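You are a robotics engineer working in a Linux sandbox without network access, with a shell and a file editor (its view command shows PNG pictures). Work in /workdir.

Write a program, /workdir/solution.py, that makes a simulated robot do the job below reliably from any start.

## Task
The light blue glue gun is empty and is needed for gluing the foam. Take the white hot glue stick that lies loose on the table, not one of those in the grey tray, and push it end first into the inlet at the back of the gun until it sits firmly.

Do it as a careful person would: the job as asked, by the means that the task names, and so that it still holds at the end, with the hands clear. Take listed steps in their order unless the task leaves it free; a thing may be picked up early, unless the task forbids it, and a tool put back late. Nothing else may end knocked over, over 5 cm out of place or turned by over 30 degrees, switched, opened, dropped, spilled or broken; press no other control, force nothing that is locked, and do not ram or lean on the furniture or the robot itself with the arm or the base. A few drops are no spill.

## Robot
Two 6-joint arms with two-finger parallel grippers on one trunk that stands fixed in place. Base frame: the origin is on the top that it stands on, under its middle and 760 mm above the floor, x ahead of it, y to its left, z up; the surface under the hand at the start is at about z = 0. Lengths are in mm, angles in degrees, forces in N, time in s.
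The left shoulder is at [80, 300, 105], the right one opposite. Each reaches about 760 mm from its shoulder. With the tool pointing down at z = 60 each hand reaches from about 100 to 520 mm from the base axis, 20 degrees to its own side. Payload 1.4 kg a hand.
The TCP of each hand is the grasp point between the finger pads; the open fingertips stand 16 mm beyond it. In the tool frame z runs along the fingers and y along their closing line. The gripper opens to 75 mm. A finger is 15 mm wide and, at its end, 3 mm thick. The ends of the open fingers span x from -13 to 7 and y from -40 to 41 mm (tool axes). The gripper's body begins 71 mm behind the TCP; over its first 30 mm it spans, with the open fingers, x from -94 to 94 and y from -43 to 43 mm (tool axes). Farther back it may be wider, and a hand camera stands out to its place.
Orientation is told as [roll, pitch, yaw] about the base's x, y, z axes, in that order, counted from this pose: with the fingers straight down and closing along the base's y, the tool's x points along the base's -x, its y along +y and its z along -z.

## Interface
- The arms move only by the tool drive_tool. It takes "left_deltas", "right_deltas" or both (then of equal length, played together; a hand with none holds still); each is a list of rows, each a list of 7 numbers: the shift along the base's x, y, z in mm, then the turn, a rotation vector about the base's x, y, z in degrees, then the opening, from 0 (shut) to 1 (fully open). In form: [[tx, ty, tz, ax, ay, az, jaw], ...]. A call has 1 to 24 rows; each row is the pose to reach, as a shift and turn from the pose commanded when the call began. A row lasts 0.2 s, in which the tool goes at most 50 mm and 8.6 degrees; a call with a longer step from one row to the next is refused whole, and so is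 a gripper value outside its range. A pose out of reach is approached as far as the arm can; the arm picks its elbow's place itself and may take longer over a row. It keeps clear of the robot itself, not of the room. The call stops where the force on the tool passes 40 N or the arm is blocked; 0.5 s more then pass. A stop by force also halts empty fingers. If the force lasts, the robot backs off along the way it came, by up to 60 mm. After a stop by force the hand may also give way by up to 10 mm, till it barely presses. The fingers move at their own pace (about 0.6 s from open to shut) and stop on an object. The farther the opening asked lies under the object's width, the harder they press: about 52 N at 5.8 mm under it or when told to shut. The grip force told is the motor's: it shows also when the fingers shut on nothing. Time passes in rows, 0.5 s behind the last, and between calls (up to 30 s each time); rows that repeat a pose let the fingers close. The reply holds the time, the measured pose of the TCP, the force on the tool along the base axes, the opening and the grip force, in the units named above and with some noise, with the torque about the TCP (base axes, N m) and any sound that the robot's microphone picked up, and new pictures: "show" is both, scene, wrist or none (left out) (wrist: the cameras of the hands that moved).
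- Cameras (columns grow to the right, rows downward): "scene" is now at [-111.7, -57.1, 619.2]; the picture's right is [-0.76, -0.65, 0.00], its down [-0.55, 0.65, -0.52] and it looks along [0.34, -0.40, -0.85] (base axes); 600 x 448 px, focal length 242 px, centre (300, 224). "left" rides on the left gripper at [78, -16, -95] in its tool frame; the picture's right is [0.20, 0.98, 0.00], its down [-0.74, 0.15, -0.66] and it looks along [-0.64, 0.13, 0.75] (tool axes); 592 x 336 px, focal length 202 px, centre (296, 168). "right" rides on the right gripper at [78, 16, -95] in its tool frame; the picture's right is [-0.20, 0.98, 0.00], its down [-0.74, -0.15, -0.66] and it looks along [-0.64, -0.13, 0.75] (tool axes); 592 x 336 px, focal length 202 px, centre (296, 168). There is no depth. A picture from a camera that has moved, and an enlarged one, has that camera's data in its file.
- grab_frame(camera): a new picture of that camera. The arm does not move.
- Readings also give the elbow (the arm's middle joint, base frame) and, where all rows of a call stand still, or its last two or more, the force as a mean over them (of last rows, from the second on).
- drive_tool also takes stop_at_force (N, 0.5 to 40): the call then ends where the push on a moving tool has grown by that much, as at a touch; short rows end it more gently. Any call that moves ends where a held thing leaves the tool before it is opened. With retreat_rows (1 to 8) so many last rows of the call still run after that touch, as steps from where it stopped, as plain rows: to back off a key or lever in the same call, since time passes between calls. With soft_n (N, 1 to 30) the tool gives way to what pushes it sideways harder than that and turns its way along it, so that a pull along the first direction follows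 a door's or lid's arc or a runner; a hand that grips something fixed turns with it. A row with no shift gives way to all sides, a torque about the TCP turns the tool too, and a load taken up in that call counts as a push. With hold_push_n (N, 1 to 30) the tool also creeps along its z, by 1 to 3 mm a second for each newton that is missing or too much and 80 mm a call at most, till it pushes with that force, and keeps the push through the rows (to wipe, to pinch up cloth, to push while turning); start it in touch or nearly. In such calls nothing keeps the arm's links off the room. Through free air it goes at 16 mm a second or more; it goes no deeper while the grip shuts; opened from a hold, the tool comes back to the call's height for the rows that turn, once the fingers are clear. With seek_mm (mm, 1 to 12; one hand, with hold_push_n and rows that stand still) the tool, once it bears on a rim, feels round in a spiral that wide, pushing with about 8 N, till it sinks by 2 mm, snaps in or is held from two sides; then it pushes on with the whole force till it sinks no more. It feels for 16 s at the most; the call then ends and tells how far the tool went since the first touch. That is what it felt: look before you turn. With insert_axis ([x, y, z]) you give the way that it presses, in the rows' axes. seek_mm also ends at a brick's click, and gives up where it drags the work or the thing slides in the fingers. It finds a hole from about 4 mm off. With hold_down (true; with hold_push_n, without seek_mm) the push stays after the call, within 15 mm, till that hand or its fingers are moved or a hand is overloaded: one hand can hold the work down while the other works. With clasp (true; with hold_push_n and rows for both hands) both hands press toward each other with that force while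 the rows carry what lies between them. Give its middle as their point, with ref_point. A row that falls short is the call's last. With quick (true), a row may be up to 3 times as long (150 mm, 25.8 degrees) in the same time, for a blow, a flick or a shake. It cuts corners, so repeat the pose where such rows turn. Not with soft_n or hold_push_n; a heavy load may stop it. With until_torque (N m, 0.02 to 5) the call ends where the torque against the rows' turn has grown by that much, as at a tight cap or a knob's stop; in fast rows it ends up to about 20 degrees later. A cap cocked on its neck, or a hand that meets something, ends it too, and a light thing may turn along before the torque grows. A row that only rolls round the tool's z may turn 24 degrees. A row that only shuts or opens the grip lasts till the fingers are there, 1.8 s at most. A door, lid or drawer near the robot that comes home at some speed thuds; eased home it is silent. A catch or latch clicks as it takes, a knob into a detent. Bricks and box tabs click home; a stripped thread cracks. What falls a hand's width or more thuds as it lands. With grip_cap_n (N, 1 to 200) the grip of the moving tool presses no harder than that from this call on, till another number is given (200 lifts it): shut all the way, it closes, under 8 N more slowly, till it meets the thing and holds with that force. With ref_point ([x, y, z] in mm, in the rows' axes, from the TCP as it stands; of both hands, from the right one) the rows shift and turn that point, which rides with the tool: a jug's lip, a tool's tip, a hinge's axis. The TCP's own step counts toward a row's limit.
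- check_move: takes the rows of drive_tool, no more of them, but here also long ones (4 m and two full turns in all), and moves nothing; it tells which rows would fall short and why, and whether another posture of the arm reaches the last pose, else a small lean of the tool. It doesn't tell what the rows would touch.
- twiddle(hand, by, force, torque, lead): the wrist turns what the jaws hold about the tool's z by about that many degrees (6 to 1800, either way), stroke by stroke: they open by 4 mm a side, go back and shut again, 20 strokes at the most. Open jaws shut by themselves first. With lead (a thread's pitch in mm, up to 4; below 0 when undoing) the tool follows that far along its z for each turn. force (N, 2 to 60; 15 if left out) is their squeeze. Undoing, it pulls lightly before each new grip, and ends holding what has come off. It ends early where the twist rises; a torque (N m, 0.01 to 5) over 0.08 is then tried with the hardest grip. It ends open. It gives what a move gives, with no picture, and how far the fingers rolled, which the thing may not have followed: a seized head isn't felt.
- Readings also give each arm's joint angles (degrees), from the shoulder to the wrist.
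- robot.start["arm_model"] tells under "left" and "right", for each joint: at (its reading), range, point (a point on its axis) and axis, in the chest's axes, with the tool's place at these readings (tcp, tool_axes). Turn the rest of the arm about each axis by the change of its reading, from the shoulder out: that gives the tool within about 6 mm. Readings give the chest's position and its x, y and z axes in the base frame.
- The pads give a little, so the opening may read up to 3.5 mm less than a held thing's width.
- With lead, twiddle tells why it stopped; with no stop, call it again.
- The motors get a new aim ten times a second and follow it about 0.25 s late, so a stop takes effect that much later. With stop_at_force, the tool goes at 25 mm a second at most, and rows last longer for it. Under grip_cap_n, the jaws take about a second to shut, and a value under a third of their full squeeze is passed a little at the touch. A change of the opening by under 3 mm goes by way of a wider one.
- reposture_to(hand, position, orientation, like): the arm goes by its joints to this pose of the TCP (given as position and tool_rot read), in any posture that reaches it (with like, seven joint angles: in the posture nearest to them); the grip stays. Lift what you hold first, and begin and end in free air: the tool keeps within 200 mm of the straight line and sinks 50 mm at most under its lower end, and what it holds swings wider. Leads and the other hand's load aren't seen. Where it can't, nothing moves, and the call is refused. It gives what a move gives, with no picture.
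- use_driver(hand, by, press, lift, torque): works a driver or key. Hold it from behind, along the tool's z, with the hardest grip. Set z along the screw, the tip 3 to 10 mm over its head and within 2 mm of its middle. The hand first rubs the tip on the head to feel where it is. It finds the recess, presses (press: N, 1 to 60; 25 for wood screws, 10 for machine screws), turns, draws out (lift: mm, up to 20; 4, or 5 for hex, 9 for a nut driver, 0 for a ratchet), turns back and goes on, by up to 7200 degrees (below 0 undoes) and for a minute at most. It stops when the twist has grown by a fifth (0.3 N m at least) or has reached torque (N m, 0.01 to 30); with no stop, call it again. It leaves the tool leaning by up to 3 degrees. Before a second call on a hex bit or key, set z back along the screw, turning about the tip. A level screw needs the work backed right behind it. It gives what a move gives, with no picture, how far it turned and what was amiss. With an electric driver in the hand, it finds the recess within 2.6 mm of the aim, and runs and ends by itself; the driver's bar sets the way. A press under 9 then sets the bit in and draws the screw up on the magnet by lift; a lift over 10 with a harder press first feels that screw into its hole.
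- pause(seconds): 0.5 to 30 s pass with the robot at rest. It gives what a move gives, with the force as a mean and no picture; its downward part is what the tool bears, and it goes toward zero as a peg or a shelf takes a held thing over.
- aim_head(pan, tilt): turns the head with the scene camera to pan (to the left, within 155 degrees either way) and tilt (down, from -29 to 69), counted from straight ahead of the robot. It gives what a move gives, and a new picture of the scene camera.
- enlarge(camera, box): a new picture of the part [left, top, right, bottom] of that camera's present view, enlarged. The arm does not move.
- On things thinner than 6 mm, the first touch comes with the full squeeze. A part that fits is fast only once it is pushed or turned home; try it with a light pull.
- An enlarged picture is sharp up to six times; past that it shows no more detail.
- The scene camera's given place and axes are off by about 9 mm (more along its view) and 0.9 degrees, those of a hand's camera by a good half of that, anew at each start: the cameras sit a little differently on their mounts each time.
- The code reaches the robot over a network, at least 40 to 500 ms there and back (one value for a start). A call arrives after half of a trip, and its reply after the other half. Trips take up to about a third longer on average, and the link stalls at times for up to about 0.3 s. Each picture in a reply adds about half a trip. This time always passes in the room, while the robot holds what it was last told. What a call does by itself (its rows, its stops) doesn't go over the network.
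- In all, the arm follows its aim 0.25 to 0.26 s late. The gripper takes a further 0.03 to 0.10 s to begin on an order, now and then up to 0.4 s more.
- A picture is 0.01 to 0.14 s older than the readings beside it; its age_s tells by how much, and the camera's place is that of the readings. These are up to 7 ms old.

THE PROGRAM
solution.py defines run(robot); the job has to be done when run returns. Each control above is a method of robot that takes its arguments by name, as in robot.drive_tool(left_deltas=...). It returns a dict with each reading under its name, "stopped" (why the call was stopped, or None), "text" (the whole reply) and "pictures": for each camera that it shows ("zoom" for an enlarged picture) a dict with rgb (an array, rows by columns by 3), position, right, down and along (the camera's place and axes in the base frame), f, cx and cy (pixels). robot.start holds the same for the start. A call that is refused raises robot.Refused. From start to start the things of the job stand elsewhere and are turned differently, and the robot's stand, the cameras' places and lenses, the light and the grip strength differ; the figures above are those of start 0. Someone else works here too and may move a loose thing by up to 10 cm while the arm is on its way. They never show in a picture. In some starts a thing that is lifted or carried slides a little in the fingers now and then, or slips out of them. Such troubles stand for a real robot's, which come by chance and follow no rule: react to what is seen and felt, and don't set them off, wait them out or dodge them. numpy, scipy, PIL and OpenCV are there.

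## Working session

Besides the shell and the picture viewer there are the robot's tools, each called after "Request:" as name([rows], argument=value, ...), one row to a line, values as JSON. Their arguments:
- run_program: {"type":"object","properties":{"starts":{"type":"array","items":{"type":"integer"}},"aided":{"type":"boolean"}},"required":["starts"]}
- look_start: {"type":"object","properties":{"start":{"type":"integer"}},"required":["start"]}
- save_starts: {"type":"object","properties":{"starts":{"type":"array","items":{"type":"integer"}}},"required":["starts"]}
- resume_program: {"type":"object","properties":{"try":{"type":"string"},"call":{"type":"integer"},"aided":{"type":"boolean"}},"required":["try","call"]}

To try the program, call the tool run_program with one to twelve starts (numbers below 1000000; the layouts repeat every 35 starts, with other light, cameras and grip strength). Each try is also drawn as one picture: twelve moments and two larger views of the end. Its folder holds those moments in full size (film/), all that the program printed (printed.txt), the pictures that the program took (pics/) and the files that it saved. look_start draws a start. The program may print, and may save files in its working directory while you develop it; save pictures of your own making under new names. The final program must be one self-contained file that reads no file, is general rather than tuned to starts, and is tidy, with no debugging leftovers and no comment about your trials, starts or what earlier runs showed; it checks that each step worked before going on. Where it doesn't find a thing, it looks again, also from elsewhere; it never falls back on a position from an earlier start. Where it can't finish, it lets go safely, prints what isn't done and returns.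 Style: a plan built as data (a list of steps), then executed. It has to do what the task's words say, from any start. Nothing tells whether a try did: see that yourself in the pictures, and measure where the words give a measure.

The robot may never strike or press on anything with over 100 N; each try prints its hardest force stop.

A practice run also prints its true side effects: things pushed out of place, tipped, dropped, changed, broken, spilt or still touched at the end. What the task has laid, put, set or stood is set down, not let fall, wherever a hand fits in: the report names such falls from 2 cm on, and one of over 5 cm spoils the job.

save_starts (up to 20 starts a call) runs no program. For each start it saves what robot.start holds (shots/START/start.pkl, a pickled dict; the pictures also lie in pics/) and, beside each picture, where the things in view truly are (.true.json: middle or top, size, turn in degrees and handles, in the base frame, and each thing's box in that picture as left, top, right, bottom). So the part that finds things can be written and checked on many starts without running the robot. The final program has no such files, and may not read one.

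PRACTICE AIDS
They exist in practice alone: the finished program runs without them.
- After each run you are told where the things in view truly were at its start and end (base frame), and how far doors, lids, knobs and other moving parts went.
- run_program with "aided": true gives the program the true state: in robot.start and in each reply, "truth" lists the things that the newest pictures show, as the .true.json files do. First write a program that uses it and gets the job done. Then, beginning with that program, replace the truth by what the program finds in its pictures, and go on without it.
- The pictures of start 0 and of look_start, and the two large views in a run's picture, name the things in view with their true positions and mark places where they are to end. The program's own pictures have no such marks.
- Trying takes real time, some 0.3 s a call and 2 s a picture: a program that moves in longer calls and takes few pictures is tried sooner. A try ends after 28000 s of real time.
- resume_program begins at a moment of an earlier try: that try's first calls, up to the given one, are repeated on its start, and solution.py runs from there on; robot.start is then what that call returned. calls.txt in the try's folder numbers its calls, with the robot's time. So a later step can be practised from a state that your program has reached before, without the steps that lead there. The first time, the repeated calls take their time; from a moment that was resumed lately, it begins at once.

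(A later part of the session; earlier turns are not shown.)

```bash
cd /workdir && cat main.py
```

```text
from plan import *
# ---------------------------------------------------------------- the robot
OPEN, PICK_GAP, HOLD_GAP, PUSH_GAP = 75.0, 22.0, 55.0, 30.0
GUN_MIDDLE = np.array([25, 0, -12.0])
GUN_CORNERS = np.array([(0, 0, 0), (40, 0, 22), (100, 0, 0), (7, 0, -95.0)])
STANDOFF = 35.0
SEATED_DEPTH, PUSH_TRAVEL = 42.0, 32.0
HEAD_AIMS = [(-23, 55), (-55, 62), (20, 58)]
LOOKOUTS = [np.array([swing, -10, 85, 70, 0, 0.0]) for swing in (40, 0, -30)]
TABLE_PARTS = np.array([(290, -190, 0), (290, 200, 0)], float)


class Setback(Exception):
    """A step did not work: the hands withdraw and the plan is taken up again."""


def paced(poses, step):
    """Poses along a path, from its first pose on, no more than one row apart."""
    positions, turns = np.array([p[0] for p in poses]), Rot.from_matrix([p[1] for p in poses])
    effort = np.maximum(np.linalg.norm(np.diff(positions, axis=0), axis=1) / step,
                        np.degrees((turns[1:] * turns[:-1].inv()).magnitude()) / 6.5)
    marks = np.append(0, np.cumsum(effort + 1e-6))
    at = np.linspace(0, marks[-1], int(marks[-1]) + 2)
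    return list(zip(np.stack([np.interp(at, marks, p) for p in positions.T], 1), Slerp(marks, turns)(at).as_matrix()))


class Arm:
    """One arm. Its poses are the readings plus the drift and skew that its camera has shown."""

    def __init__(self, job, side):
        self.job, self.side = job, side
        self.drift, self.skew = np.zeros(3), np.eye(3)
        self.jaw = OPEN
        self.stick = None  # tip and way of the held stick, in the tool frame
        self.way_out = None  # the pose to go straight back to from close work
        self.lens = posed_in(self.read(), job.reading['pictures'][side])
        self.mount = np.zeros(3)

    def told(self, name):
        return np.array(self.job.reading[f'{self.side}_{name}'], float)

    def read(self):
        axes = Rot.from_euler('xyz', self.told('tool_rot'), degrees=True).as_matrix()
        return self.told('position'), axes @ np.diag([-1.0, 1.0, -1.0])

    def pose(self):
        position, axes = self.read()
        return position + self.drift, self.skew @ axes

    def as_read(self, pose):
        return pose[0] - self.drift, self.skew.T @ pose[1]

    def gap(self):
        return float(self.told('finger_gap'))

    def load(self):
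        return NOTHING if self.stick is None else stick_balls(*self.stick)

    def balls(self):
        return arm_balls(self.side, inverse(self.side, *self.pose())[0], self.gap(), self.load())

    def eye(self):
        return place(self.pose(), CAMERA_AT[self.side])

    def posed(self, pic):
        """A picture of this hand's camera, placed as well as is known."""
        pic = posed_in(self.read(), pic)
        return posed_by(self.pose(), {**pic, 'position': pic['position'] + self.mount})

    def correct(self, seen, real):
        """Takes up the error that makes this hand's camera see a pose other than the real one."""
        position = place(real, within(seen, self.pose()[0]))
        self.drift, self.skew = position - self.read()[0], real[1] @ seen[1].T @ self.skew

    def follow(self, poses, step=35, **options):
        """Drives through poses, given as readings; tells whether it got through with no stop."""
        path = paced([self.read(), *poses], step)
        for k in range(0, len(path) - 1, 22):
            (origin, axes), part = path[k], path[k + 1:k + 23]
            rows = [[*map(float, (*(p - origin), *turn_between(axes, a))), self.jaw / OPEN] for p, a in part]
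            if self.job.call('drive_tool', **{self.side + '_deltas': rows + rows[-1:]}, **options)['stopped']:
                return False
            if np.linalg.norm(self.read()[0] - part[-1][0]) > 40:
                return False
        return True

    def move(self, pose, step=35, **options):
        return self.follow([self.as_read(pose)], step, **options)

    def reach(self, pose, step=20, within_mm=1.5, tries=3):
        """Goes straight to a pose, and again while the readings fall short of it."""
        for _ in range(tries):
            if not self.move(pose, step):
                raise Setback(f'the {self.side} hand met something')
            if np.linalg.norm(self.pose()[0] - pose[0]) < within_mm:
                return
        if np.linalg.norm(self.pose()[0] - pose[0]) > 10:
            raise Setback(f'the {self.side} hand fell short')

    def swing(self, goal):
        """Goes to joint angles by a way that is clear of the gun and the other arm."""
        for _ in range(3):
            start = inverse(self.side, *self.read())[0]
            if np.abs(start - goal).max() < 3:
                return
            path = find_way(self.side, start, goal, max(self.gap(), self.jaw), self.job.things(self.side), self.load())
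            if path is None:
                break
            self.follow(zip(*forward(self.side, path)[:2]))
            if self.job.reading['stopped']:
                break
        if np.abs(inverse(self.side, *self.read())[0] - goal).max() > 8:
            raise Setback(f'the {self.side} arm found no free way')

    def travel(self, pose):
        self.swing(np.clip(inverse(self.side, *self.as_read(pose))[0], LOWEST + 1, HIGHEST - 1))
        self.reach(pose, within_mm=3, tries=2)

    def grip(self, jaw, shift=(0, 0, 0), **options):
        self.jaw = jaw
        rows = [[*map(float, shift), 0, 0, 0, jaw / OPEN]] * 4
        self.job.call('drive_tool', **{self.side + '_deltas': rows}, **options)
        return self.gap()

    def withdraw(self):
        """Backs out of close work, letting go of all but a carried stick."""
        if self.way_out is not None:
            if self.stick is None and self.jaw < PICK_GAP:
                self.grip(self.gap() + 22)
            self.move(self.way_out, step=15)
            self.way_out = None

    def park(self):
        self.withdraw()
        self.swing(PARKED)
        self.drift, self.skew = np.zeros(3), np.eye(3)


class Job:
    """The robot and what is known of gun and stick."""

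    def __init__(self, robot):
        self.robot, self.reading = robot, robot.start
        self.head = robot.start['pictures']['scene']
        self.arms = {side: Arm(self, side) for side in BASE}
        self.gun = None
        self.stick_is = 'lying'  # then 'held', 'started', 'seated'
        self.ends = self.table = None  # the lying stick, and a picture of the table about it
        self.pinch = None  # the pose in which the stick was picked up
        self.feeder = self.holder = self.pusher = None
        self.views, self.poor_eyes = [], []
        self.depth, self.push_force = 0.0, 24.0

    def call(self, control, **arguments):
        reply = getattr(self.robot, control)(**arguments)
        if 'left_position' in reply:
            self.reading = reply
        return reply

    def things(self, side):
        """Spheres for all that this arm has to keep clear of."""
        found = [self.arms[OTHER[side]].balls()]
        if self.gun is not None:
            found.append(balls_at(self.gun, np.vstack([GUN_BODY, GUN_PARTS])))
        if self.stick_is in ('started', 'seated'):
            found.append(balls_at(self.gun, stick_balls(self.depth * X, X)))
        return np.vstack(found)

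    def look(self, camera, point, radius):
        """An enlarged picture of what lies about a point."""
        arm = self.arms.get(camera)
        whole = arm.posed(posed_by(arm.read(), arm.lens)) if arm else self.head
        size = np.array(whole['rgb'].shape[1::-1])
        half = size * min(0.5, radius * scale_at(whole, point) / size[1])
        centre = np.clip(project(whole, point), half, size - half)
        box = [int(v) for v in (*(centre - half), *(centre + half))]
        pic = self.call('enlarge', camera=camera, box=box)['pictures']['zoom']
        return arm.posed(pic) if arm else pic

    def lookouts(self):
        """Whole pictures of the table from one place after another: (camera, picture)."""
        for pan, tilt in HEAD_AIMS:
            self.head = self.call('aim_head', pan=pan, tilt=tilt)['pictures']['scene']
            yield 'scene', self.head
        for side, arm in self.arms.items():
            for q in LOOKOUTS:
                arm.swing(q * [-np.sign(BASE[side][1]), 1, 1, 1, 1, 1])
                yield side, arm.posed(self.call('grab_frame', camera=side)['pictures'][side])
            arm.park()

    def sight_gun(self, camera, reach):
        """A picture of the gun, posed in the gun's own frame; None if the gun is not made out.

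        What the head sees sets the gun's place; what a hand sees sets that arm's error."""
        pic = self.look(camera, place(self.gun, GUN_MIDDLE), 80 + 0.7 * reach)
        share, seen = refine_gun(pic, self.gun, reach)
        if share < 0.55:
            return None
        if camera in self.arms:
            self.arms[camera].correct(seen, self.gun)
        else:
            self.gun = standing(on_plane(pic, project(pic, seen[0]), INLET_HEIGHT), heading_of(seen[1][:, 0]))
        return posed_in(seen, pic)

    def view_of(self, arm, points, wish, things=None):
        """A pose for this hand to look at points from, not through the other arm and not from where that failed."""
        things = self.things(arm.side) if things is None else things

        def cost(eyes, q, balls):
            hidden = np.mean([short_of(np.maximum(view_past(things[:ARM_BALLS], eyes, p) + 5, 0), 20) for p in points], 0)
            tried = sum(short_of(np.linalg.norm(eyes - eye, axis=-1) + 20, 150) for eye in self.poor_eyes)
            return wish(eyes, q, balls) + 2 * hidden + 3 * tried

        view = choose_view(arm.side, arm.lens, points, things, cost, max(arm.jaw, 8), arm.load())
        if view is None:
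            raise Setback(f'the {arm.side} hand cannot look there')
        return view

    def go_and_face(self, arm, points, work, wish=lambda eyes: 0):
        """Shows points to a hand from a posture like that of its work, where the arm's error is much the same."""
        wanted = inverse(arm.side, *work)[0]
        unlike = lambda q: (((q - wanted) / [50, 50, 50, 70, 80, 140]) ** 2).sum(-1)
        arm.travel(self.view_of(arm, points, lambda eyes, q, balls: unlike(q) + wish(eyes)))

    def take_bearings(self, arm, work):
        self.go_and_face(arm, place(self.gun, GUN_CORNERS), work, lambda eyes: 0.5 - 0.5 * self.sideways(eyes))
        if self.sight_gun(arm.side, 45) is None:
            raise self.not_seen(arm.side, 'the gun is not where it was')

    def sideways(self, eyes):
        """How much of the gun's side is seen from there, from 0 to 1; the side shows its pose best."""
        return np.minimum(1, np.abs(unit(within(self.gun, eyes) - GUN_MIDDLE)[..., 1]) / 0.6)

    def not_seen(self, camera, why):
        self.poor_eyes.append(self.arms[camera].eye() if camera in self.arms else self.head['position'])
        return Setback(why)


# ---------------------------------------------------------------- the steps
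def clear_view(job):
    for arm in sorted(job.arms.values(), key=lambda arm: arm.gap()):
        arm.withdraw()
    for arm in sorted(job.arms.values(), key=lambda arm: -arm.pose()[0][2]):
        arm.park()


def check_cameras(job):
    """Finds how each hand's camera sits on its mount, from the open fingertips against two backgrounds."""
    for side, arm in job.arms.items():
        if not arm.mount.any() and arm.gap() > OPEN - 2:
            rgb = np.maximum(arm.lens['rgb'], job.call('grab_frame', camera=side)['pictures'][side]['rgb'])
            score, eye = camera_by_fingers({**arm.lens, 'rgb': rgb}, arm.gap())
            if score > 0.45:
                arm.mount = eye - arm.lens['position']


def find_gun(job):
    for camera, whole in job.lookouts():
        for near in gun_places(whole)[:4]:
            score, gun = fit_standing_gun(job.look(camera, near, 130), near)
            if score > 0.78:
                job.gun = gun
                if job.sight_gun(camera, 12) is not None:
                    return
    raise Setback('the glue gun was not found')


def find_stick(job):
    for camera, whole in job.lookouts():
        for part in sorted(TABLE_PARTS, key=lambda part: np.linalg.norm(part - job.gun[0])):
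            if not inside(whole, project(whole, part)):
                continue
            table = job.look(camera, part, 300)
            for _, middle, heading in stick_candidates(table, part, 330):
                ends = middle + np.outer([-0.5, 0.5], STICK_LEN * flat(heading))
                score, ends = loose_stick_score(job.look(camera, middle, 90), ends, 10)
                if score > 0.7:
                    job.ends, job.table = ends, table
                    return
    raise Setback('no loose glue stick was found')


def seen_part(pic, a, b, balls):
    """The longest stretch of the line from a to b that is in the picture and not behind the spheres."""
    points = np.linspace(a, b, 25)
    labels, count = ndi.label(inside(pic, project(pic, points), 6) & (view_past(balls, pic['position'], points) > 1))
    stretch = points[labels == 1 + np.bincount(labels, minlength=2)[1:].argmax()] if count else points[:1]
    return (stretch[0], stretch[-1]) if np.linalg.norm(stretch[-1] - stretch[0]) > 12 else None


def centre_on_stick(job, arm, ends, reach, lean):
    """Takes up the arm's error by what its camera sees of the lying stick."""
    pic, fingers = job.look(arm.side, ends.mean(0), 60 + reach), arm.balls()[:FINGER_BALLS]
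    part = seen_part(pic, *np.linspace(*ends, 13)[[1, -2]], fingers)
    score, line, _ = stick_sides(pic, *part, reach, lean) if part else (0, None, None)
    if score < 0.5:
        raise job.not_seen(arm.side, 'the stick is not where it was')
    seen, real = lying_frame(*on_plane(pic, project(pic, line), STICK_R)), lying_frame(*part)
    ends = place(seen, within(real, ends))
    score, beyond = max((score, sign * beyond) for sign, end in ((1, 0), (-1, 1))
                        for score, beyond in [stick_end(pic, ends[1 - end], ends[end], reach, reach)]
                        if view_past(fingers, pic['position'], ends)[end] > 3 or end == 0)
    arm.correct(shifted(seen, beyond * (score > 0.6) * X), real)


def touch_table(arm, pose):
    """Lowers the hand till it is stopped, and on till it no longer follows: friction alone can stop it early."""
    arm.move((pose[0] - 22 * Z, pose[1]), step=5, stop_at_force=6)
    for _ in range(8):
        position, axes = arm.pose()
        arm.move((position - 4 * Z, axes), step=4)
        if arm.pose()[0][2] > position[2] - 1.5 and position[2] < pose[0][2] + 16:
            return


def pick_up(job):
    _, side, k, slant, out, roll = choose_pick(job.ends, job.gun, job.head['position'], job.table)
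    arm, ends = job.arms[side], job.ends[[k, 1 - k]]
    position, axes = picking_pose(*ends, slant, out, roll)
    arm.jaw = PICK_GAP
    job.go_and_face(arm, ends, (position, axes))
    centre_on_stick(job, arm, ends, 32, 10)
    arm.travel((position + 55 * Z, axes))
    arm.way_out = position + 55 * Z, axes
    centre_on_stick(job, arm, ends, 14, 6)
    arm.reach((position + 24 * Z, axes))
    centre_on_stick(job, arm, ends, 8, 4)
    arm.reach((position + 20 * Z, axes), within_mm=1)
    touch_table(arm, (position, axes))
    job.pinch = arm.pose()
    arm.grip(0, -(2 + 12 * abs(np.sin(np.radians(roll)))) * Z)
    way = (ends[0] - ends[1]) @ arm.pose()[1] * [1, 0, 1]
    arm.stick = PICK_POINT + out * unit(way), unit(way)
    job.feeder, job.stick_is = arm, 'held'
    arm.withdraw()
    check_grip(job)


def check_grip(job):
    if job.stick_is == 'held' and not 3.2 < job.feeder.gap() < 8:
        job.stick_is, job.feeder.stick = 'lying', None
        job.feeder.grip(PICK_GAP)
        raise Setback('the stick is not in the fingers')


def choose_views(job, arm, work):
    """Two views of the inlet from well apart: the head's if that is free, else both by the other hand."""
    balls = arm_balls(arm.side, inverse(arm.side, *work)[0], 8)
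    points = place(job.gun, np.vstack([np.outer([-55, -30, -15, -5], X), GUN_CORNERS]))
    head, helper, axis = job.head['position'], job.arms[OTHER[arm.side]], job.gun[1][:, 0]
    things = np.vstack([balls, balls_at(job.gun, np.vstack([GUN_BODY, GUN_PARTS]))])
    free = ((view_past(balls, head, points[2:6]) > 3).all() and abs(unit(job.gun[0] - head) @ axis) < 0.8
            and not any(np.linalg.norm(eye - head) < 60 for eye in job.poor_eyes))
    views, taken = ([('scene', None)], [head]) if free else ([], [])

    def wish(eyes, q, filled):
        along, angle = unit(job.gun[0] - eyes) @ axis, angle_about_bore(job.gun, eyes)
        cost = 2 * along ** 2 + 3 * np.minimum(along, 0) ** 2
        if not taken:
            return cost + 2 * np.cos(np.radians(angle)) ** 2
        cost = cost + 3 * np.cos(np.radians(angle - angle_about_bore(job.gun, taken[0]))) ** 2
        return cost + free * 3 * short_of(view_past(filled, head, points[1:7]).min(-1) + 10, 40)

    while len(views) < 2:
        views.append((helper.side, job.view_of(helper, points, wish, things)))
        taken.append(place(views[-1][1], CAMERA_AT[helper.side]))
    return views


def inlet_pictures(job, reach):
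    """Pictures from the chosen views, posed in the gun's frame."""
    pics = []
    for camera, pose in job.views:
        away = pose is not None and np.linalg.norm(job.arms[camera].eye() - place(pose, CAMERA_AT[camera])) > 45
        if away:
            job.arms[camera].travel(pose)
        pics.append(job.sight_gun(camera, 45 if away else reach))
        if pics[-1] is None:
            raise Setback('the gun is not where it was')
    job.views.reverse()
    return pics


def held_line(job):
    """Tip and way of the held stick in the gun's frame, by the arm's readings."""
    tip, way = job.feeder.stick
    pose = job.feeder.pose()
    return within(job.gun, place(pose, tip)), pose[1] @ way @ job.gun[1]


def sight_stick(job, reach):
    """Measures the held stick against the gun and notes how it lies in the hand."""
    check_grip(job)
    arm, pics = job.feeder, inlet_pictures(job, 15)
    tip, way = held_line(job)
    out = np.linalg.norm(arm.stick[0] - PICK_POINT)
    line = np.array([tip - max(3 + reach / 2, tip[0] + 5) * way, tip - (out - 16) * way])
    fingers = balls_at((within(job.gun, arm.pose()[0]), job.gun[1].T @ arm.pose()[1]), hand_balls(arm.side, 6))
    planes = []
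    for pic in pics:
        part = seen_part(pic, *line, fingers)
        score, ends, widths = stick_sides(pic, *part, reach, 10) if part else (0, None, None)
        if score < 0.45 or np.ptp(widths) > 1.5:
            job.poor_eyes.append(place(job.gun, pic['position']))
            raise Setback('the stick was not seen at the inlet')
        planes.append((pic['position'], unit(np.cross(*(ends - pic['position'])))))
    line = crossing(planes, np.array([tip, line[1]]))[0]
    tip, way = line[0], unit(line[0] - line[1])
    if tip[0] < -8:
        found = np.array([stick_end(pic, line[1], tip, reach + 4, min(reach + 4, -tip[0] - 7)) for pic in pics])
        if found[:, 0].max() > 0.35:
            tip = tip + way * found[found[:, 0].argmax(), 1]
    pose = arm.pose()
    arm.stick = within(pose, place(job.gun, tip)), job.gun[1] @ way @ pose[1]
    return tip, way


def aimed(job, x):
    """The feeding hand's pose that puts the stick on the gun's axis with its tip at x."""
    tip, way = job.feeder.stick
    axes = job.feeder.pose()[1]
    axes = turn_onto(axes @ way, job.gun[1][:, 0]) @ axes
    return place(job.gun, x * X) - axes @ tip, axes


def bring_stick(job):
    check_grip(job)
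    arm = job.feeder
    roll = choose_feeding(arm.side, job.gun, *arm.stick, job.head['position'])[1]
    far, near = (along_bore(job.gun, *arm.stick, roll, x) for x in (-STANDOFF, -5))
    job.views = choose_views(job, arm, near)
    job.take_bearings(arm, far)
    check_grip(job)
    arm.travel(far)
    arm.way_out = far


def line_up(job):
    for x, reach in ((-22, 18), (-12, 8), (-5, 4)):
        sight_stick(job, reach)
        job.feeder.reach(aimed(job, x), step=8, within_mm=0.8)


def advance(job, goal, step, give):
    """Feeds the stick along the axis till its tip is at goal or the hand lags by give: (x reached, lag)."""
    lag = 0.0
    while held_line(job)[0][0] < goal - 1 and lag < give:
        x = held_line(job)[0][0]
        by = min(step, goal - x, give + 1.5 - lag)
        job.feeder.move(aimed(job, x + by), step=3)
        lag = max(0.0, lag + by - (held_line(job)[0][0] - x))
    return held_line(job)[0][0], lag


def feed_in(job):
    arm = job.feeder
    for attempt in range(14):
        if attempt % 2 == 0:
            sight_stick(job, 4)
        for _ in range(5):
            tip = held_line(job)[0]
            if np.hypot(*tip[1:]) < 0.4 and tip[0] > -5:
                break
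            arm.move(aimed(job, -3), step=3)
        x, lag = advance(job, 9, 4, 3.5)
        if x > 5.5:
            tip, way = sight_stick(job, 4)
            if tip[0] > 4 and np.linalg.norm((tip - way * tip[0] / way[0])) < 1.6:
                break
        arm.move(aimed(job, -5 - lag), step=3)
    else:
        raise Setback('the stick did not enter the inlet')
    job.depth, lag = advance(job, FREE_DEPTH, 6, 4)
    if job.depth < 18:
        raise Setback('the stick jammed in the inlet')
    job.stick_is, arm.stick = 'started', None
    arm.way_out = shifted(arm.pose(), -45 * Z)
    arm.grip(PICK_GAP, -lag * job.gun[1][:, 0])
    arm.withdraw()


def take_hold(job):
    """One hand pinches the gun's barrel, the other the stick."""
    _, side, hold, push = choose_team(job.gun)
    holder, pusher = job.holder, job.pusher = job.arms[side], job.arms[OTHER[side]]
    hold, push = holding_pose(job.gun, *hold), pushing_pose(job.gun, *push, job.depth - STICK_LEN + 20)
    holder.jaw, pusher.jaw = HOLD_GAP, PUSH_GAP
    job.take_bearings(holder, hold)
    holder.travel(shifted(hold, -60 * Z))
    holder.way_out = holder.pose()
    job.sight_gun(side, 15)
    holder.reach(shifted(hold, -30 * Z))
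    holder.reach(hold, step=10)
    if not 22 < holder.grip(0) < 30:
        raise Setback('the gun is not in the fingers')
    job.take_bearings(pusher, push)
    pusher.travel(shifted(push, -50 * Z))
    pusher.way_out = pusher.pose()
    pusher.reach(shifted(push, -25 * Z))
    pusher.reach(push, step=10)
    if not 3.2 < pusher.grip(0) < 8:
        raise Setback('the stick is not in the fingers')


def push_home(job):
    """Pushes along the gun's axis, holding the hand's line and turn against the load, then eases off."""
    arm, axis = job.pusher, job.gun[1][:, 0]
    start, rest = arm.pose(), arm.told('wrist_force')
    shift, twist, force = np.zeros(3), np.eye(3), 0.0
    for _ in range(25):
        position, axes = arm.pose()
        gone = (position - start[0]) @ axis
        force = (rest - arm.told('wrist_force')) @ axis
        if force > job.push_force or gone > PUSH_TRAVEL:
            break
        wanted = start[0] + (gone + 7) * axis
        if not arm.move((wanted, start[1]), step=4):
            shift, twist = np.zeros(3), np.eye(3)
            break
        shift, twist = shift + wanted - position, start[1] @ axes.T @ twist
    position, axes = arm.pose()
    if shift.any():
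        arm.move((position - shift + (SEATED_DEPTH - job.depth) * 0.7 * axis, twist.T @ axes), step=8)
    for _ in range(6):
        if (rest - arm.told('wrist_force')) @ axis > 6:
            arm.move((arm.pose()[0] - 6 * axis, arm.pose()[1]), step=6)
    arm.way_out = shifted(arm.pose(), -50 * Z)
    job.push_force = min(job.push_force + 5, 34)


def let_go(job):
    job.pusher.withdraw()
    job.holder.withdraw()


def measure_depth(job, camera, reach):
    """How deep the stick is in the gun, by where its tail is seen; None if it is not made out."""
    pic = job.sight_gun(camera, reach)
    if pic is None or abs(unit(pic['position'] + 50 * X) @ X) > 0.72:
        return None
    score, line, _ = stick_sides(pic, -12 * X, -50 * X, 3, 6)
    way = unit(line[1] - line[0])
    tail, beyond = stick_end(pic, line[0], line[1] + 18 * way, 16, 16)
    return STICK_LEN - 68 - beyond if score > 0.45 and tail > 0.45 else None


def check_depth(job):
    """Measures the stick in the gun: from the head if that sees it from the side, else with a hand."""
    clear_view(job)
    depth = measure_depth(job, 'scene', 25)
    points = place(job.gun, np.vstack([GUN_CORNERS, -70 * X, -35 * X]))
    for arm in job.arms.values():
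        if depth is None:
            across = lambda eyes, q, balls: 6 * (unit(points[-1] - eyes) @ job.gun[1][:, 0]) ** 2 - 3 * job.sideways(eyes)
            arm.travel(job.view_of(arm, points, across))
            depth = measure_depth(job, arm.side, 45)
            arm.park()
    if depth is None:
        job.stick_is = 'lying'
        raise Setback('the stick is not seen in the gun')
    job.depth = depth
    if depth < SEATED_DEPTH - 2:
        raise Setback(f'the stick is only {depth:.0f} mm deep')
    job.stick_is = 'seated'


def put_back(job):
    """Lays a stick that is still held down where it was taken from."""
    arm = job.feeder
    position, axes = job.pinch
    arm.travel((position + 55 * Z, axes))
    touch_table(arm, job.pinch)
    arm.stick, arm.way_out, job.stick_is = None, (position + 55 * Z, axes), 'lying'


# ---------------------------------------------------------------- the plan
Step = namedtuple('Step', 'name act when')
PLAN = [
    Step('clear the view', clear_view, ('lying', 'held', 'started')),
    Step('check the hand cameras', check_cameras, ('lying',)),
    Step('find the glue gun', find_gun, ('lying', 'held', 'started')),
    Step('find the loose stick', find_stick, ('lying',)),
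    Step('pick the stick up', pick_up, ('lying',)),
    Step('bring it behind the inlet', bring_stick, ('held',)),
    Step('line it up with the inlet', line_up, ('held',)),
    Step('feed it in', feed_in, ('held',)),
    Step('take hold of gun and stick', take_hold, ('started',)),
    Step('push the stick home', push_home, ('started',)),
    Step('let go', let_go, ('started',)),
    Step('check how deep it sits', check_depth, ('started',)),
]
FINISH = [
    Step('clear the hands', clear_view, ('held',)),
    Step('lay the stick down', put_back, ('held',)),
    Step('clear the hands', clear_view, ('lying', 'held', 'started', 'seated')),
]
ROUNDS = 3


def execute(job, steps):
    """Runs the steps that the stick's state calls for; tells whether all of them worked."""
    for step in steps:
        try:
            if job.stick_is in step.when:
                step.act(job)
        except (Setback, job.robot.Refused) as trouble:
            print(f'Could not {step.name}: {trouble}.')
            return False
    return True


def run(robot):
    job = Job(robot)
    done = any(execute(job, PLAN) for _ in range(ROUNDS))
    for step in FINISH:
        execute(job, [step])
    if done:
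        print(f'Done: the stick sits {job.depth:.0f} mm deep in the gun.')
    elif job.stick_is == 'started':
        print('Not done: the stick is in the inlet, but not pushed home.')
    else:
        print('Not done: the stick is not in the gun.')
```

```bash
cd /workdir && cat plan.py
```

```text
from fine import *
# ---------------------------------------------------------------- choosing poses and ways
CAMERA_AT = {'left': np.array([78, -16, -95.0]), 'right': np.array([78, 16, -95.0])}
PICK_POINT = np.array([-2, 0, 12.0])  # where the fingers pinch a stick that lies on the table
PUSH_POINT = np.array([-2, 0, 3.0])  # where they pinch it to push it home
FREE_DEPTH = 28.0  # this far the stick slides in with no force
NOTHING = np.zeros((0, 4))
GUN_BODY = np.array([(x, 0, 2, 20) for x in range(14, 90, 14)] + [(20 - k * 3, 0, -30 - k * 15, 20) for k in range(5)])
GUN_PARTS = np.array([(104, 0, 0, 12), (121, 0, 0, 8), (50, 0, -30, 12), (56, 0, -48, 12), (-18, 0, -92, 12),
                      (104, 22, -20, 10), (104, -22, -20, 10), (122, 32, -27, 10), (122, -32, -27, 10)])
FINGER_BALLS, ARM_BALLS = 24, 51


def balls_at(pose, balls):
    return np.column_stack([place(pose, balls[:, :3]), balls[:, 3]])


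def stick_balls(tip, way):
    return np.array([(*(tip - k * way), 6) for k in np.linspace(4, STICK_LEN - 4, 8)])


def hand_balls(side, gap):
    """Spheres (x, y, z, radius) that fill the hand, in the tool frame; the fingers come first."""
    fingers = [(x, s * (gap / 2 + y), z, r) for s in (1, -1)
               for z, y, r, xs in ((9, 2, 7, (-2,)), (-5, 4, 9, (-3, -15)), (-20, 8, 11, (-5, -22, -38)),
                                   (-38, 12, 14, (-8, -30, -52)), (-55, 16, 16, (-10, -42, -75))) for x in xs]
    palm = [(x, y, -82, 21) for x in (-12, -45, -78) for y in (-26, 0, 26)]
    camera = CAMERA_AT[side]
    return np.array(fingers + palm + [(-44, 0, -108, 34), (-44, 0, -135, 34), (5, 0, -110, 16),
                                      (40, camera[1] / 2, -108, 14), (80, camera[1], -105, 26)])


def arm_balls(side, q, gap, load=NOTHING):
    """Spheres that fill hand, load and arm at these joint angles; the last five are the upper arm and its foot."""
    position, axes, (shoulder, elbow, wrist, knuckle) = forward(side, q)
    hand = np.vstack([hand_balls(side, gap), load])
    links = [(knuckle, 40), ((wrist + knuckle) / 2, 38)]
    links += [(wrist + (elbow - wrist) * k, 42 + 16 * k) for k in np.linspace(0, 1, 6)]
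    links += [(elbow + (shoulder - elbow) * k, 42) for k in (0.25, 0.5, 0.75, 1)] + [(0 * shoulder + BASE[side] - 60 * Z, 50)]
    centres = np.concatenate([position[..., None, :] + hand[:, :3] @ np.swapaxes(axes, -1, -2),
                              np.stack([c for c, _ in links], -2)], -2)
    radii = np.append(hand[:, 3], [r for _, r in links])
    return np.concatenate([centres, np.broadcast_to(radii[:, None], centres.shape[:-1] + (1,))], -1)


def room_between(a, b):
    """The least distance between two sets of spheres."""
    p, q = a[..., :3], b[..., :3]
    square = (p * p).sum(-1)[..., :, None] + (q * q).sum(-1)[..., None, :] - 2 * p @ np.swapaxes(q, -1, -2)
    return (np.sqrt(np.maximum(square, 0)) - a[..., :, None, 3] - b[..., None, :, 3]).min((-1, -2), initial=500)


def room_around(balls, things, floor=10):
    """How far an arm stays from the table, the mast, the sides of the work space, itself and other things."""
    x, y, z, r = np.moveaxis(balls[..., :-2, :], -1, 0)
    mast = np.hypot(x + 0.15 * z, y) - np.where(z - r < 50, 48, 25) - r
    sides = np.maximum(500 - np.abs(y), z - 190) - r
    own = room_between(balls[..., :-13, :], balls[..., -5:, :])
    return np.minimum(np.minimum.reduce([z - r - floor, mast, sides, 700 - x - r]).min(-1),
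                      np.minimum(own, room_between(balls, things)))


def view_past(balls, eye, points):
    """For each line of sight from an eye to a point, how far it passes from the spheres."""
    way, length = unit(points - eye), np.linalg.norm(points - eye, axis=-1)
    d = balls[..., None, :, :3] - eye[..., None, :]
    along = np.clip((d * way[:, None]).sum(-1), 0, length[:, None])
    return (np.linalg.norm(d - along[..., None] * way[:, None], axis=-1) - balls[..., None, :, 3]).min(-1)


def short_of(value, enough):
    """A cost that is nil where the value is ample and grows steeply as it runs out."""
    lack = np.maximum(0, 1 - value / enough)
    return lack ** 2 + 5 * np.maximum(0, lack - 0.9)


def pose_cost(side, poses, gap, things, load=NOTHING, floor=10):
    """The cost of candidate pose sequences (arrays of positions and axes), and the arm's spheres for each pose."""
    cost, filled = 0, []
    for pose in poses:
        q, margin = inverse(side, *pose)
        filled.append(arm_balls(side, q, gap, load))
        cost = np.maximum(cost, 3 * short_of(margin, 12) + 3 * short_of(room_around(filled[-1], things, floor), 25))
    return cost, filled


def slanted(degrees):
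    """A way in the plane of the finger pads: 0 is the tool's x, 90 its z, 180 its -x."""
    return turn(-Y, degrees) @ X


def along_bore(gun, point, way, roll, x):
    """Tool poses that put a point of the tool at x on the gun's axis, with a way of the tool along the axis."""
    side = unit(np.cross(np.cross(way, Y), way)) * np.where(way[..., :1] < 0, -1, 1)
    axes = gun[1] @ turn(X, np.asarray(roll) + 180.0) @ np.stack([way, side, np.cross(way, side)], -2)
    return place(gun, x * X) - axes @ point, axes


def angle_about_bore(gun, eyes):
    at = within(gun, eyes)
    return np.degrees(np.arctan2(at[..., 1], at[..., 2]))


def choose_feeding(side, gun, tip, way, head):
    """The roll about the gun's axis with which this hand best feeds the stick in: (cost, roll)."""
    rolls = np.arange(-110, 111, 5.0)
    far, near, deep = (along_bore(gun, tip, way, rolls, x) for x in (-35, -5, FREE_DEPTH))
    cost, filled = pose_cost(side, [far, near, deep, shifted(deep, -45 * Z)], 8, balls_at(gun, GUN_BODY[2:]))
    sight = view_past(filled[1], head, place(gun, [[-35, 0, 0], [-15, 0, 0], [5, 0, 0], [40, 0, 0]]))
    apart = np.abs(angle_about_bore(gun, near[0] + near[1] @ CAMERA_AT[side]) - angle_about_bore(gun, head))
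    cost = cost + 0.5 * np.clip(1 - sight / 10, 0, 1.5).mean(-1) + 0.4 * short_of(apart + 5, 50) + 0.3 * (rolls / 90) ** 2
    return cost.min(), rolls[cost.argmin()]


def lying_frame(tip, tail):
    """A frame at the tip of a lying stick, with x along it and z up."""
    return tip, turn(Z, heading_of(tip - tail))


def picking_pose(tip, tail, slant, out, roll):
    """The pinch of a lying stick, out from its tip."""
    return along_bore(lying_frame(tip, tail), PICK_POINT, slanted(slant), roll, -np.asarray(out)[..., None])


def choose_pick(ends, gun, head, pic):
    """The best way to pick the stick up and feed it in: (cost, hand, index of the tip, slant, out, roll)."""
    outs, rolls = (g.ravel() for g in np.meshgrid([62, 68, 74, 80.0], [0, -8, 8, -16, 16, -24, 24.0]))
    things = balls_at(gun, np.vstack([GUN_BODY, GUN_PARTS]))
    prints = np.array([(x, s * y, 0) for x in range(-14, 15, 2) for y in (7, 10, 13, 16) for s in (1, -1)])
    best = []
    for side in BASE:
        for slant in (8, 22, 154, 168):
            feeding = choose_feeding(side, gun, PICK_POINT + 68 * slanted(slant), slanted(slant), head)[0]
            for k in (0, 1):
                grip = picking_pose(ends[k], ends[1 - k], slant, outs, rolls)
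                cost, filled = pose_cost(side, [grip, (grip[0] + 50 * Z, grip[1])], 22, things, floor=-40)
                other, dark = clutter(pic, place(lying_frame(ends[k], ends[1 - k]), prints - outs[:, None, None] * X))
                hand = filled[0][:, 2:-13]
                low = np.clip(1 - (hand[..., 2] - hand[..., 3]) / 25, 0, 2)
                beneath = (np.add(*clutter(pic, hand[..., :3] * [1, 1, 0])) * low).mean(-1)
                cost = (cost + feeding + 1.5 * other.mean(-1) + 12 * dark.mean(-1) + 3 * beneath + 2 * (rolls / 24) ** 2
                        + 0.3 * ((outs - 70) / 10) ** 2 + 0.3 * (slant > 90))
                best.append((cost.min(), side, k, slant, outs[cost.argmin()], rolls[cost.argmin()]))
    return min(best)


def choose_view(side, lens, points, things, wish, gap, load=NOTHING):
    """A pose from which this hand's camera looks down at the points; wish(eyes, q, spheres) adds the caller's cost."""
    grid = np.meshgrid(np.arange(0, 360, 15.0), [38, 50, 62, 75.0], np.arange(0, 360, 30.0), [170, 210, 260, 320.0], [14, 24.0])
    bearing, height, roll, distance, raised = (g.ravel() for g in grid)
    aim = turn(Z, bearing) @ turn(Y, 90 + height) @ turn(Z, roll)
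    axes, eyes = aim @ turn(Y, raised), points.mean(0) - aim[..., 2] * distance[:, None]
    position = eyes - axes @ CAMERA_AT[side]
    q, margin = inverse(side, position, axes)
    position, axes, eyes, distance, q, margin = (v[margin > 3] for v in (position, axes, eyes, distance, q, margin))
    if not len(q):
        return None
    balls, local = arm_balls(side, q, gap, load), (points - position[:, None]) @ axes
    uv = project(lens, local)
    border = np.minimum(uv, lens['rgb'].shape[1::-1] - uv).min(-1)
    past_hand = view_past(hand_balls(side, gap)[:-2], CAMERA_AT[side], local.reshape(-1, 3)).reshape(border.shape)
    cost = (short_of(margin, 10) + 5 * short_of(room_around(balls, things, 40), 40) + distance / 500
            + (2 * short_of(np.maximum(border, 0), 35) + short_of(np.maximum(past_hand + 4, 0), 12)).mean(-1) + wish(eyes, q, balls))
    return position[cost.argmin()], axes[cost.argmin()]


def holding_pose(gun, x, lean, facing):
    """A pinch across the barrel's upper half, x from the inlet, the fingers leaning about the gun's y."""
    axes = gun[1] @ turn(Y, 180.0 - np.asarray(lean)) @ turn(Z, facing)
    return place(gun, np.multiply.outer(x, X) + 3 * Z) - 4 * axes[..., 2], axes


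def pushing_pose(gun, slant, roll, x):
    return along_bore(gun, PUSH_POINT, slanted(slant), roll, x)


def choose_team(gun):
    """Which hand holds the gun and how, and with which roll the other pushes: (cost, holder, hold, roll)."""
    holds = [g.ravel() for g in np.meshgrid([45, 58, 70.0], np.arange(-45, 61, 7.5), [0, 180.0])]
    pushes, tail = [g.ravel() for g in np.meshgrid(np.arange(-10, 191, 20.0), np.arange(-180, 180, 10.0))], FREE_DEPTH - STICK_LEN
    body, parts = balls_at(gun, GUN_BODY), balls_at(gun, GUN_PARTS)
    best = []
    for holder in BASE:
        grip = holding_pose(gun, *holds)
        hold_cost, held = pose_cost(holder, [grip, shifted(grip, -60 * Z)], 45, parts, floor=-5)
        hold_cost += 3 * short_of(room_between(held[0][:, FINGER_BALLS:], body), 15) + 0.2 * ((holds[1] - 15) / 50) ** 2
        push_cost, pushed = pose_cost(OTHER[holder], [pushing_pose(gun, *pushes, tail + 45), shifted(pushing_pose(gun, *pushes, tail + 20), -50 * Z)], 20, body)
        push_cost += 0.3 * np.cos(np.radians(pushes[0])) ** 2
        i, j = np.argsort(hold_cost)[:30], np.argsort(push_cost)[:60]
        apart = np.minimum(*(room_between(h[i][:, None], pushed[0][j][None]) for h in held))
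        cost = hold_cost[i][:, None] + push_cost[j] + 3 * short_of(apart, 40)
        a, b = np.unravel_index(cost.argmin(), cost.shape)
        best.append((cost[a, b], holder, tuple(h[i[a]] for h in holds), tuple(p[j[b]] for p in pushes)))
    return min(best, key=lambda b: b[0])


def find_way(side, start, goal, gap, things, load=NOTHING):
    """Joint angles from start to goal, straight or by one or two detours, that keep clear of things; None if none."""
    def spaced(*corners):
        legs = [np.linspace(a, b, int(np.abs((b - a) * [1, 1, 1, 0.6, 0.5, 0.3]).max() / 2.5) + 2)[1:]
                for a, b in zip(corners, corners[1:])]
        return np.vstack(legs)

    def spare(path):
        position, axes, _ = forward(side, np.vstack([start, path]))
        balls = arm_balls(side, path, gap, load)
        from_ends = np.linalg.norm(balls[:, None, :, :3] - ends[..., :3], axis=-1).max(-1)
        needed = np.minimum(25, (at_ends - 3 + 0.15 * from_ends).min(-1))
        reach = inverse(side, position, axes)[1]
        return min((room_around(balls, things, 20) - needed).min(), reach.min() - min(reach[0], reach[-1], 1) + 0.01)

    ends = arm_balls(side, np.array([start, goal]), gap, load)
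    at_ends, chance = room_around(ends, things, 20), np.random.default_rng(0)
    routes = [(start, goal), (start, PARKED, goal)]
    for spread in np.linspace(4, 40, 150):
        bend = chance.normal(size=6) * spread - [0, spread / 2, spread / 2, 0, 0, 0]
        shares = [chance.uniform(0, 1)] if len(routes) % 2 else [0.1, 0.9]
        routes.append((start, *[np.clip(start + k * (goal - start) + bend, LOWEST + 4, HIGHEST - 4) for k in shares], goal))
    for path in sorted((spaced(*route) for route in routes), key=len):
        if spare(path) >= 0:
            return path
    return None
```

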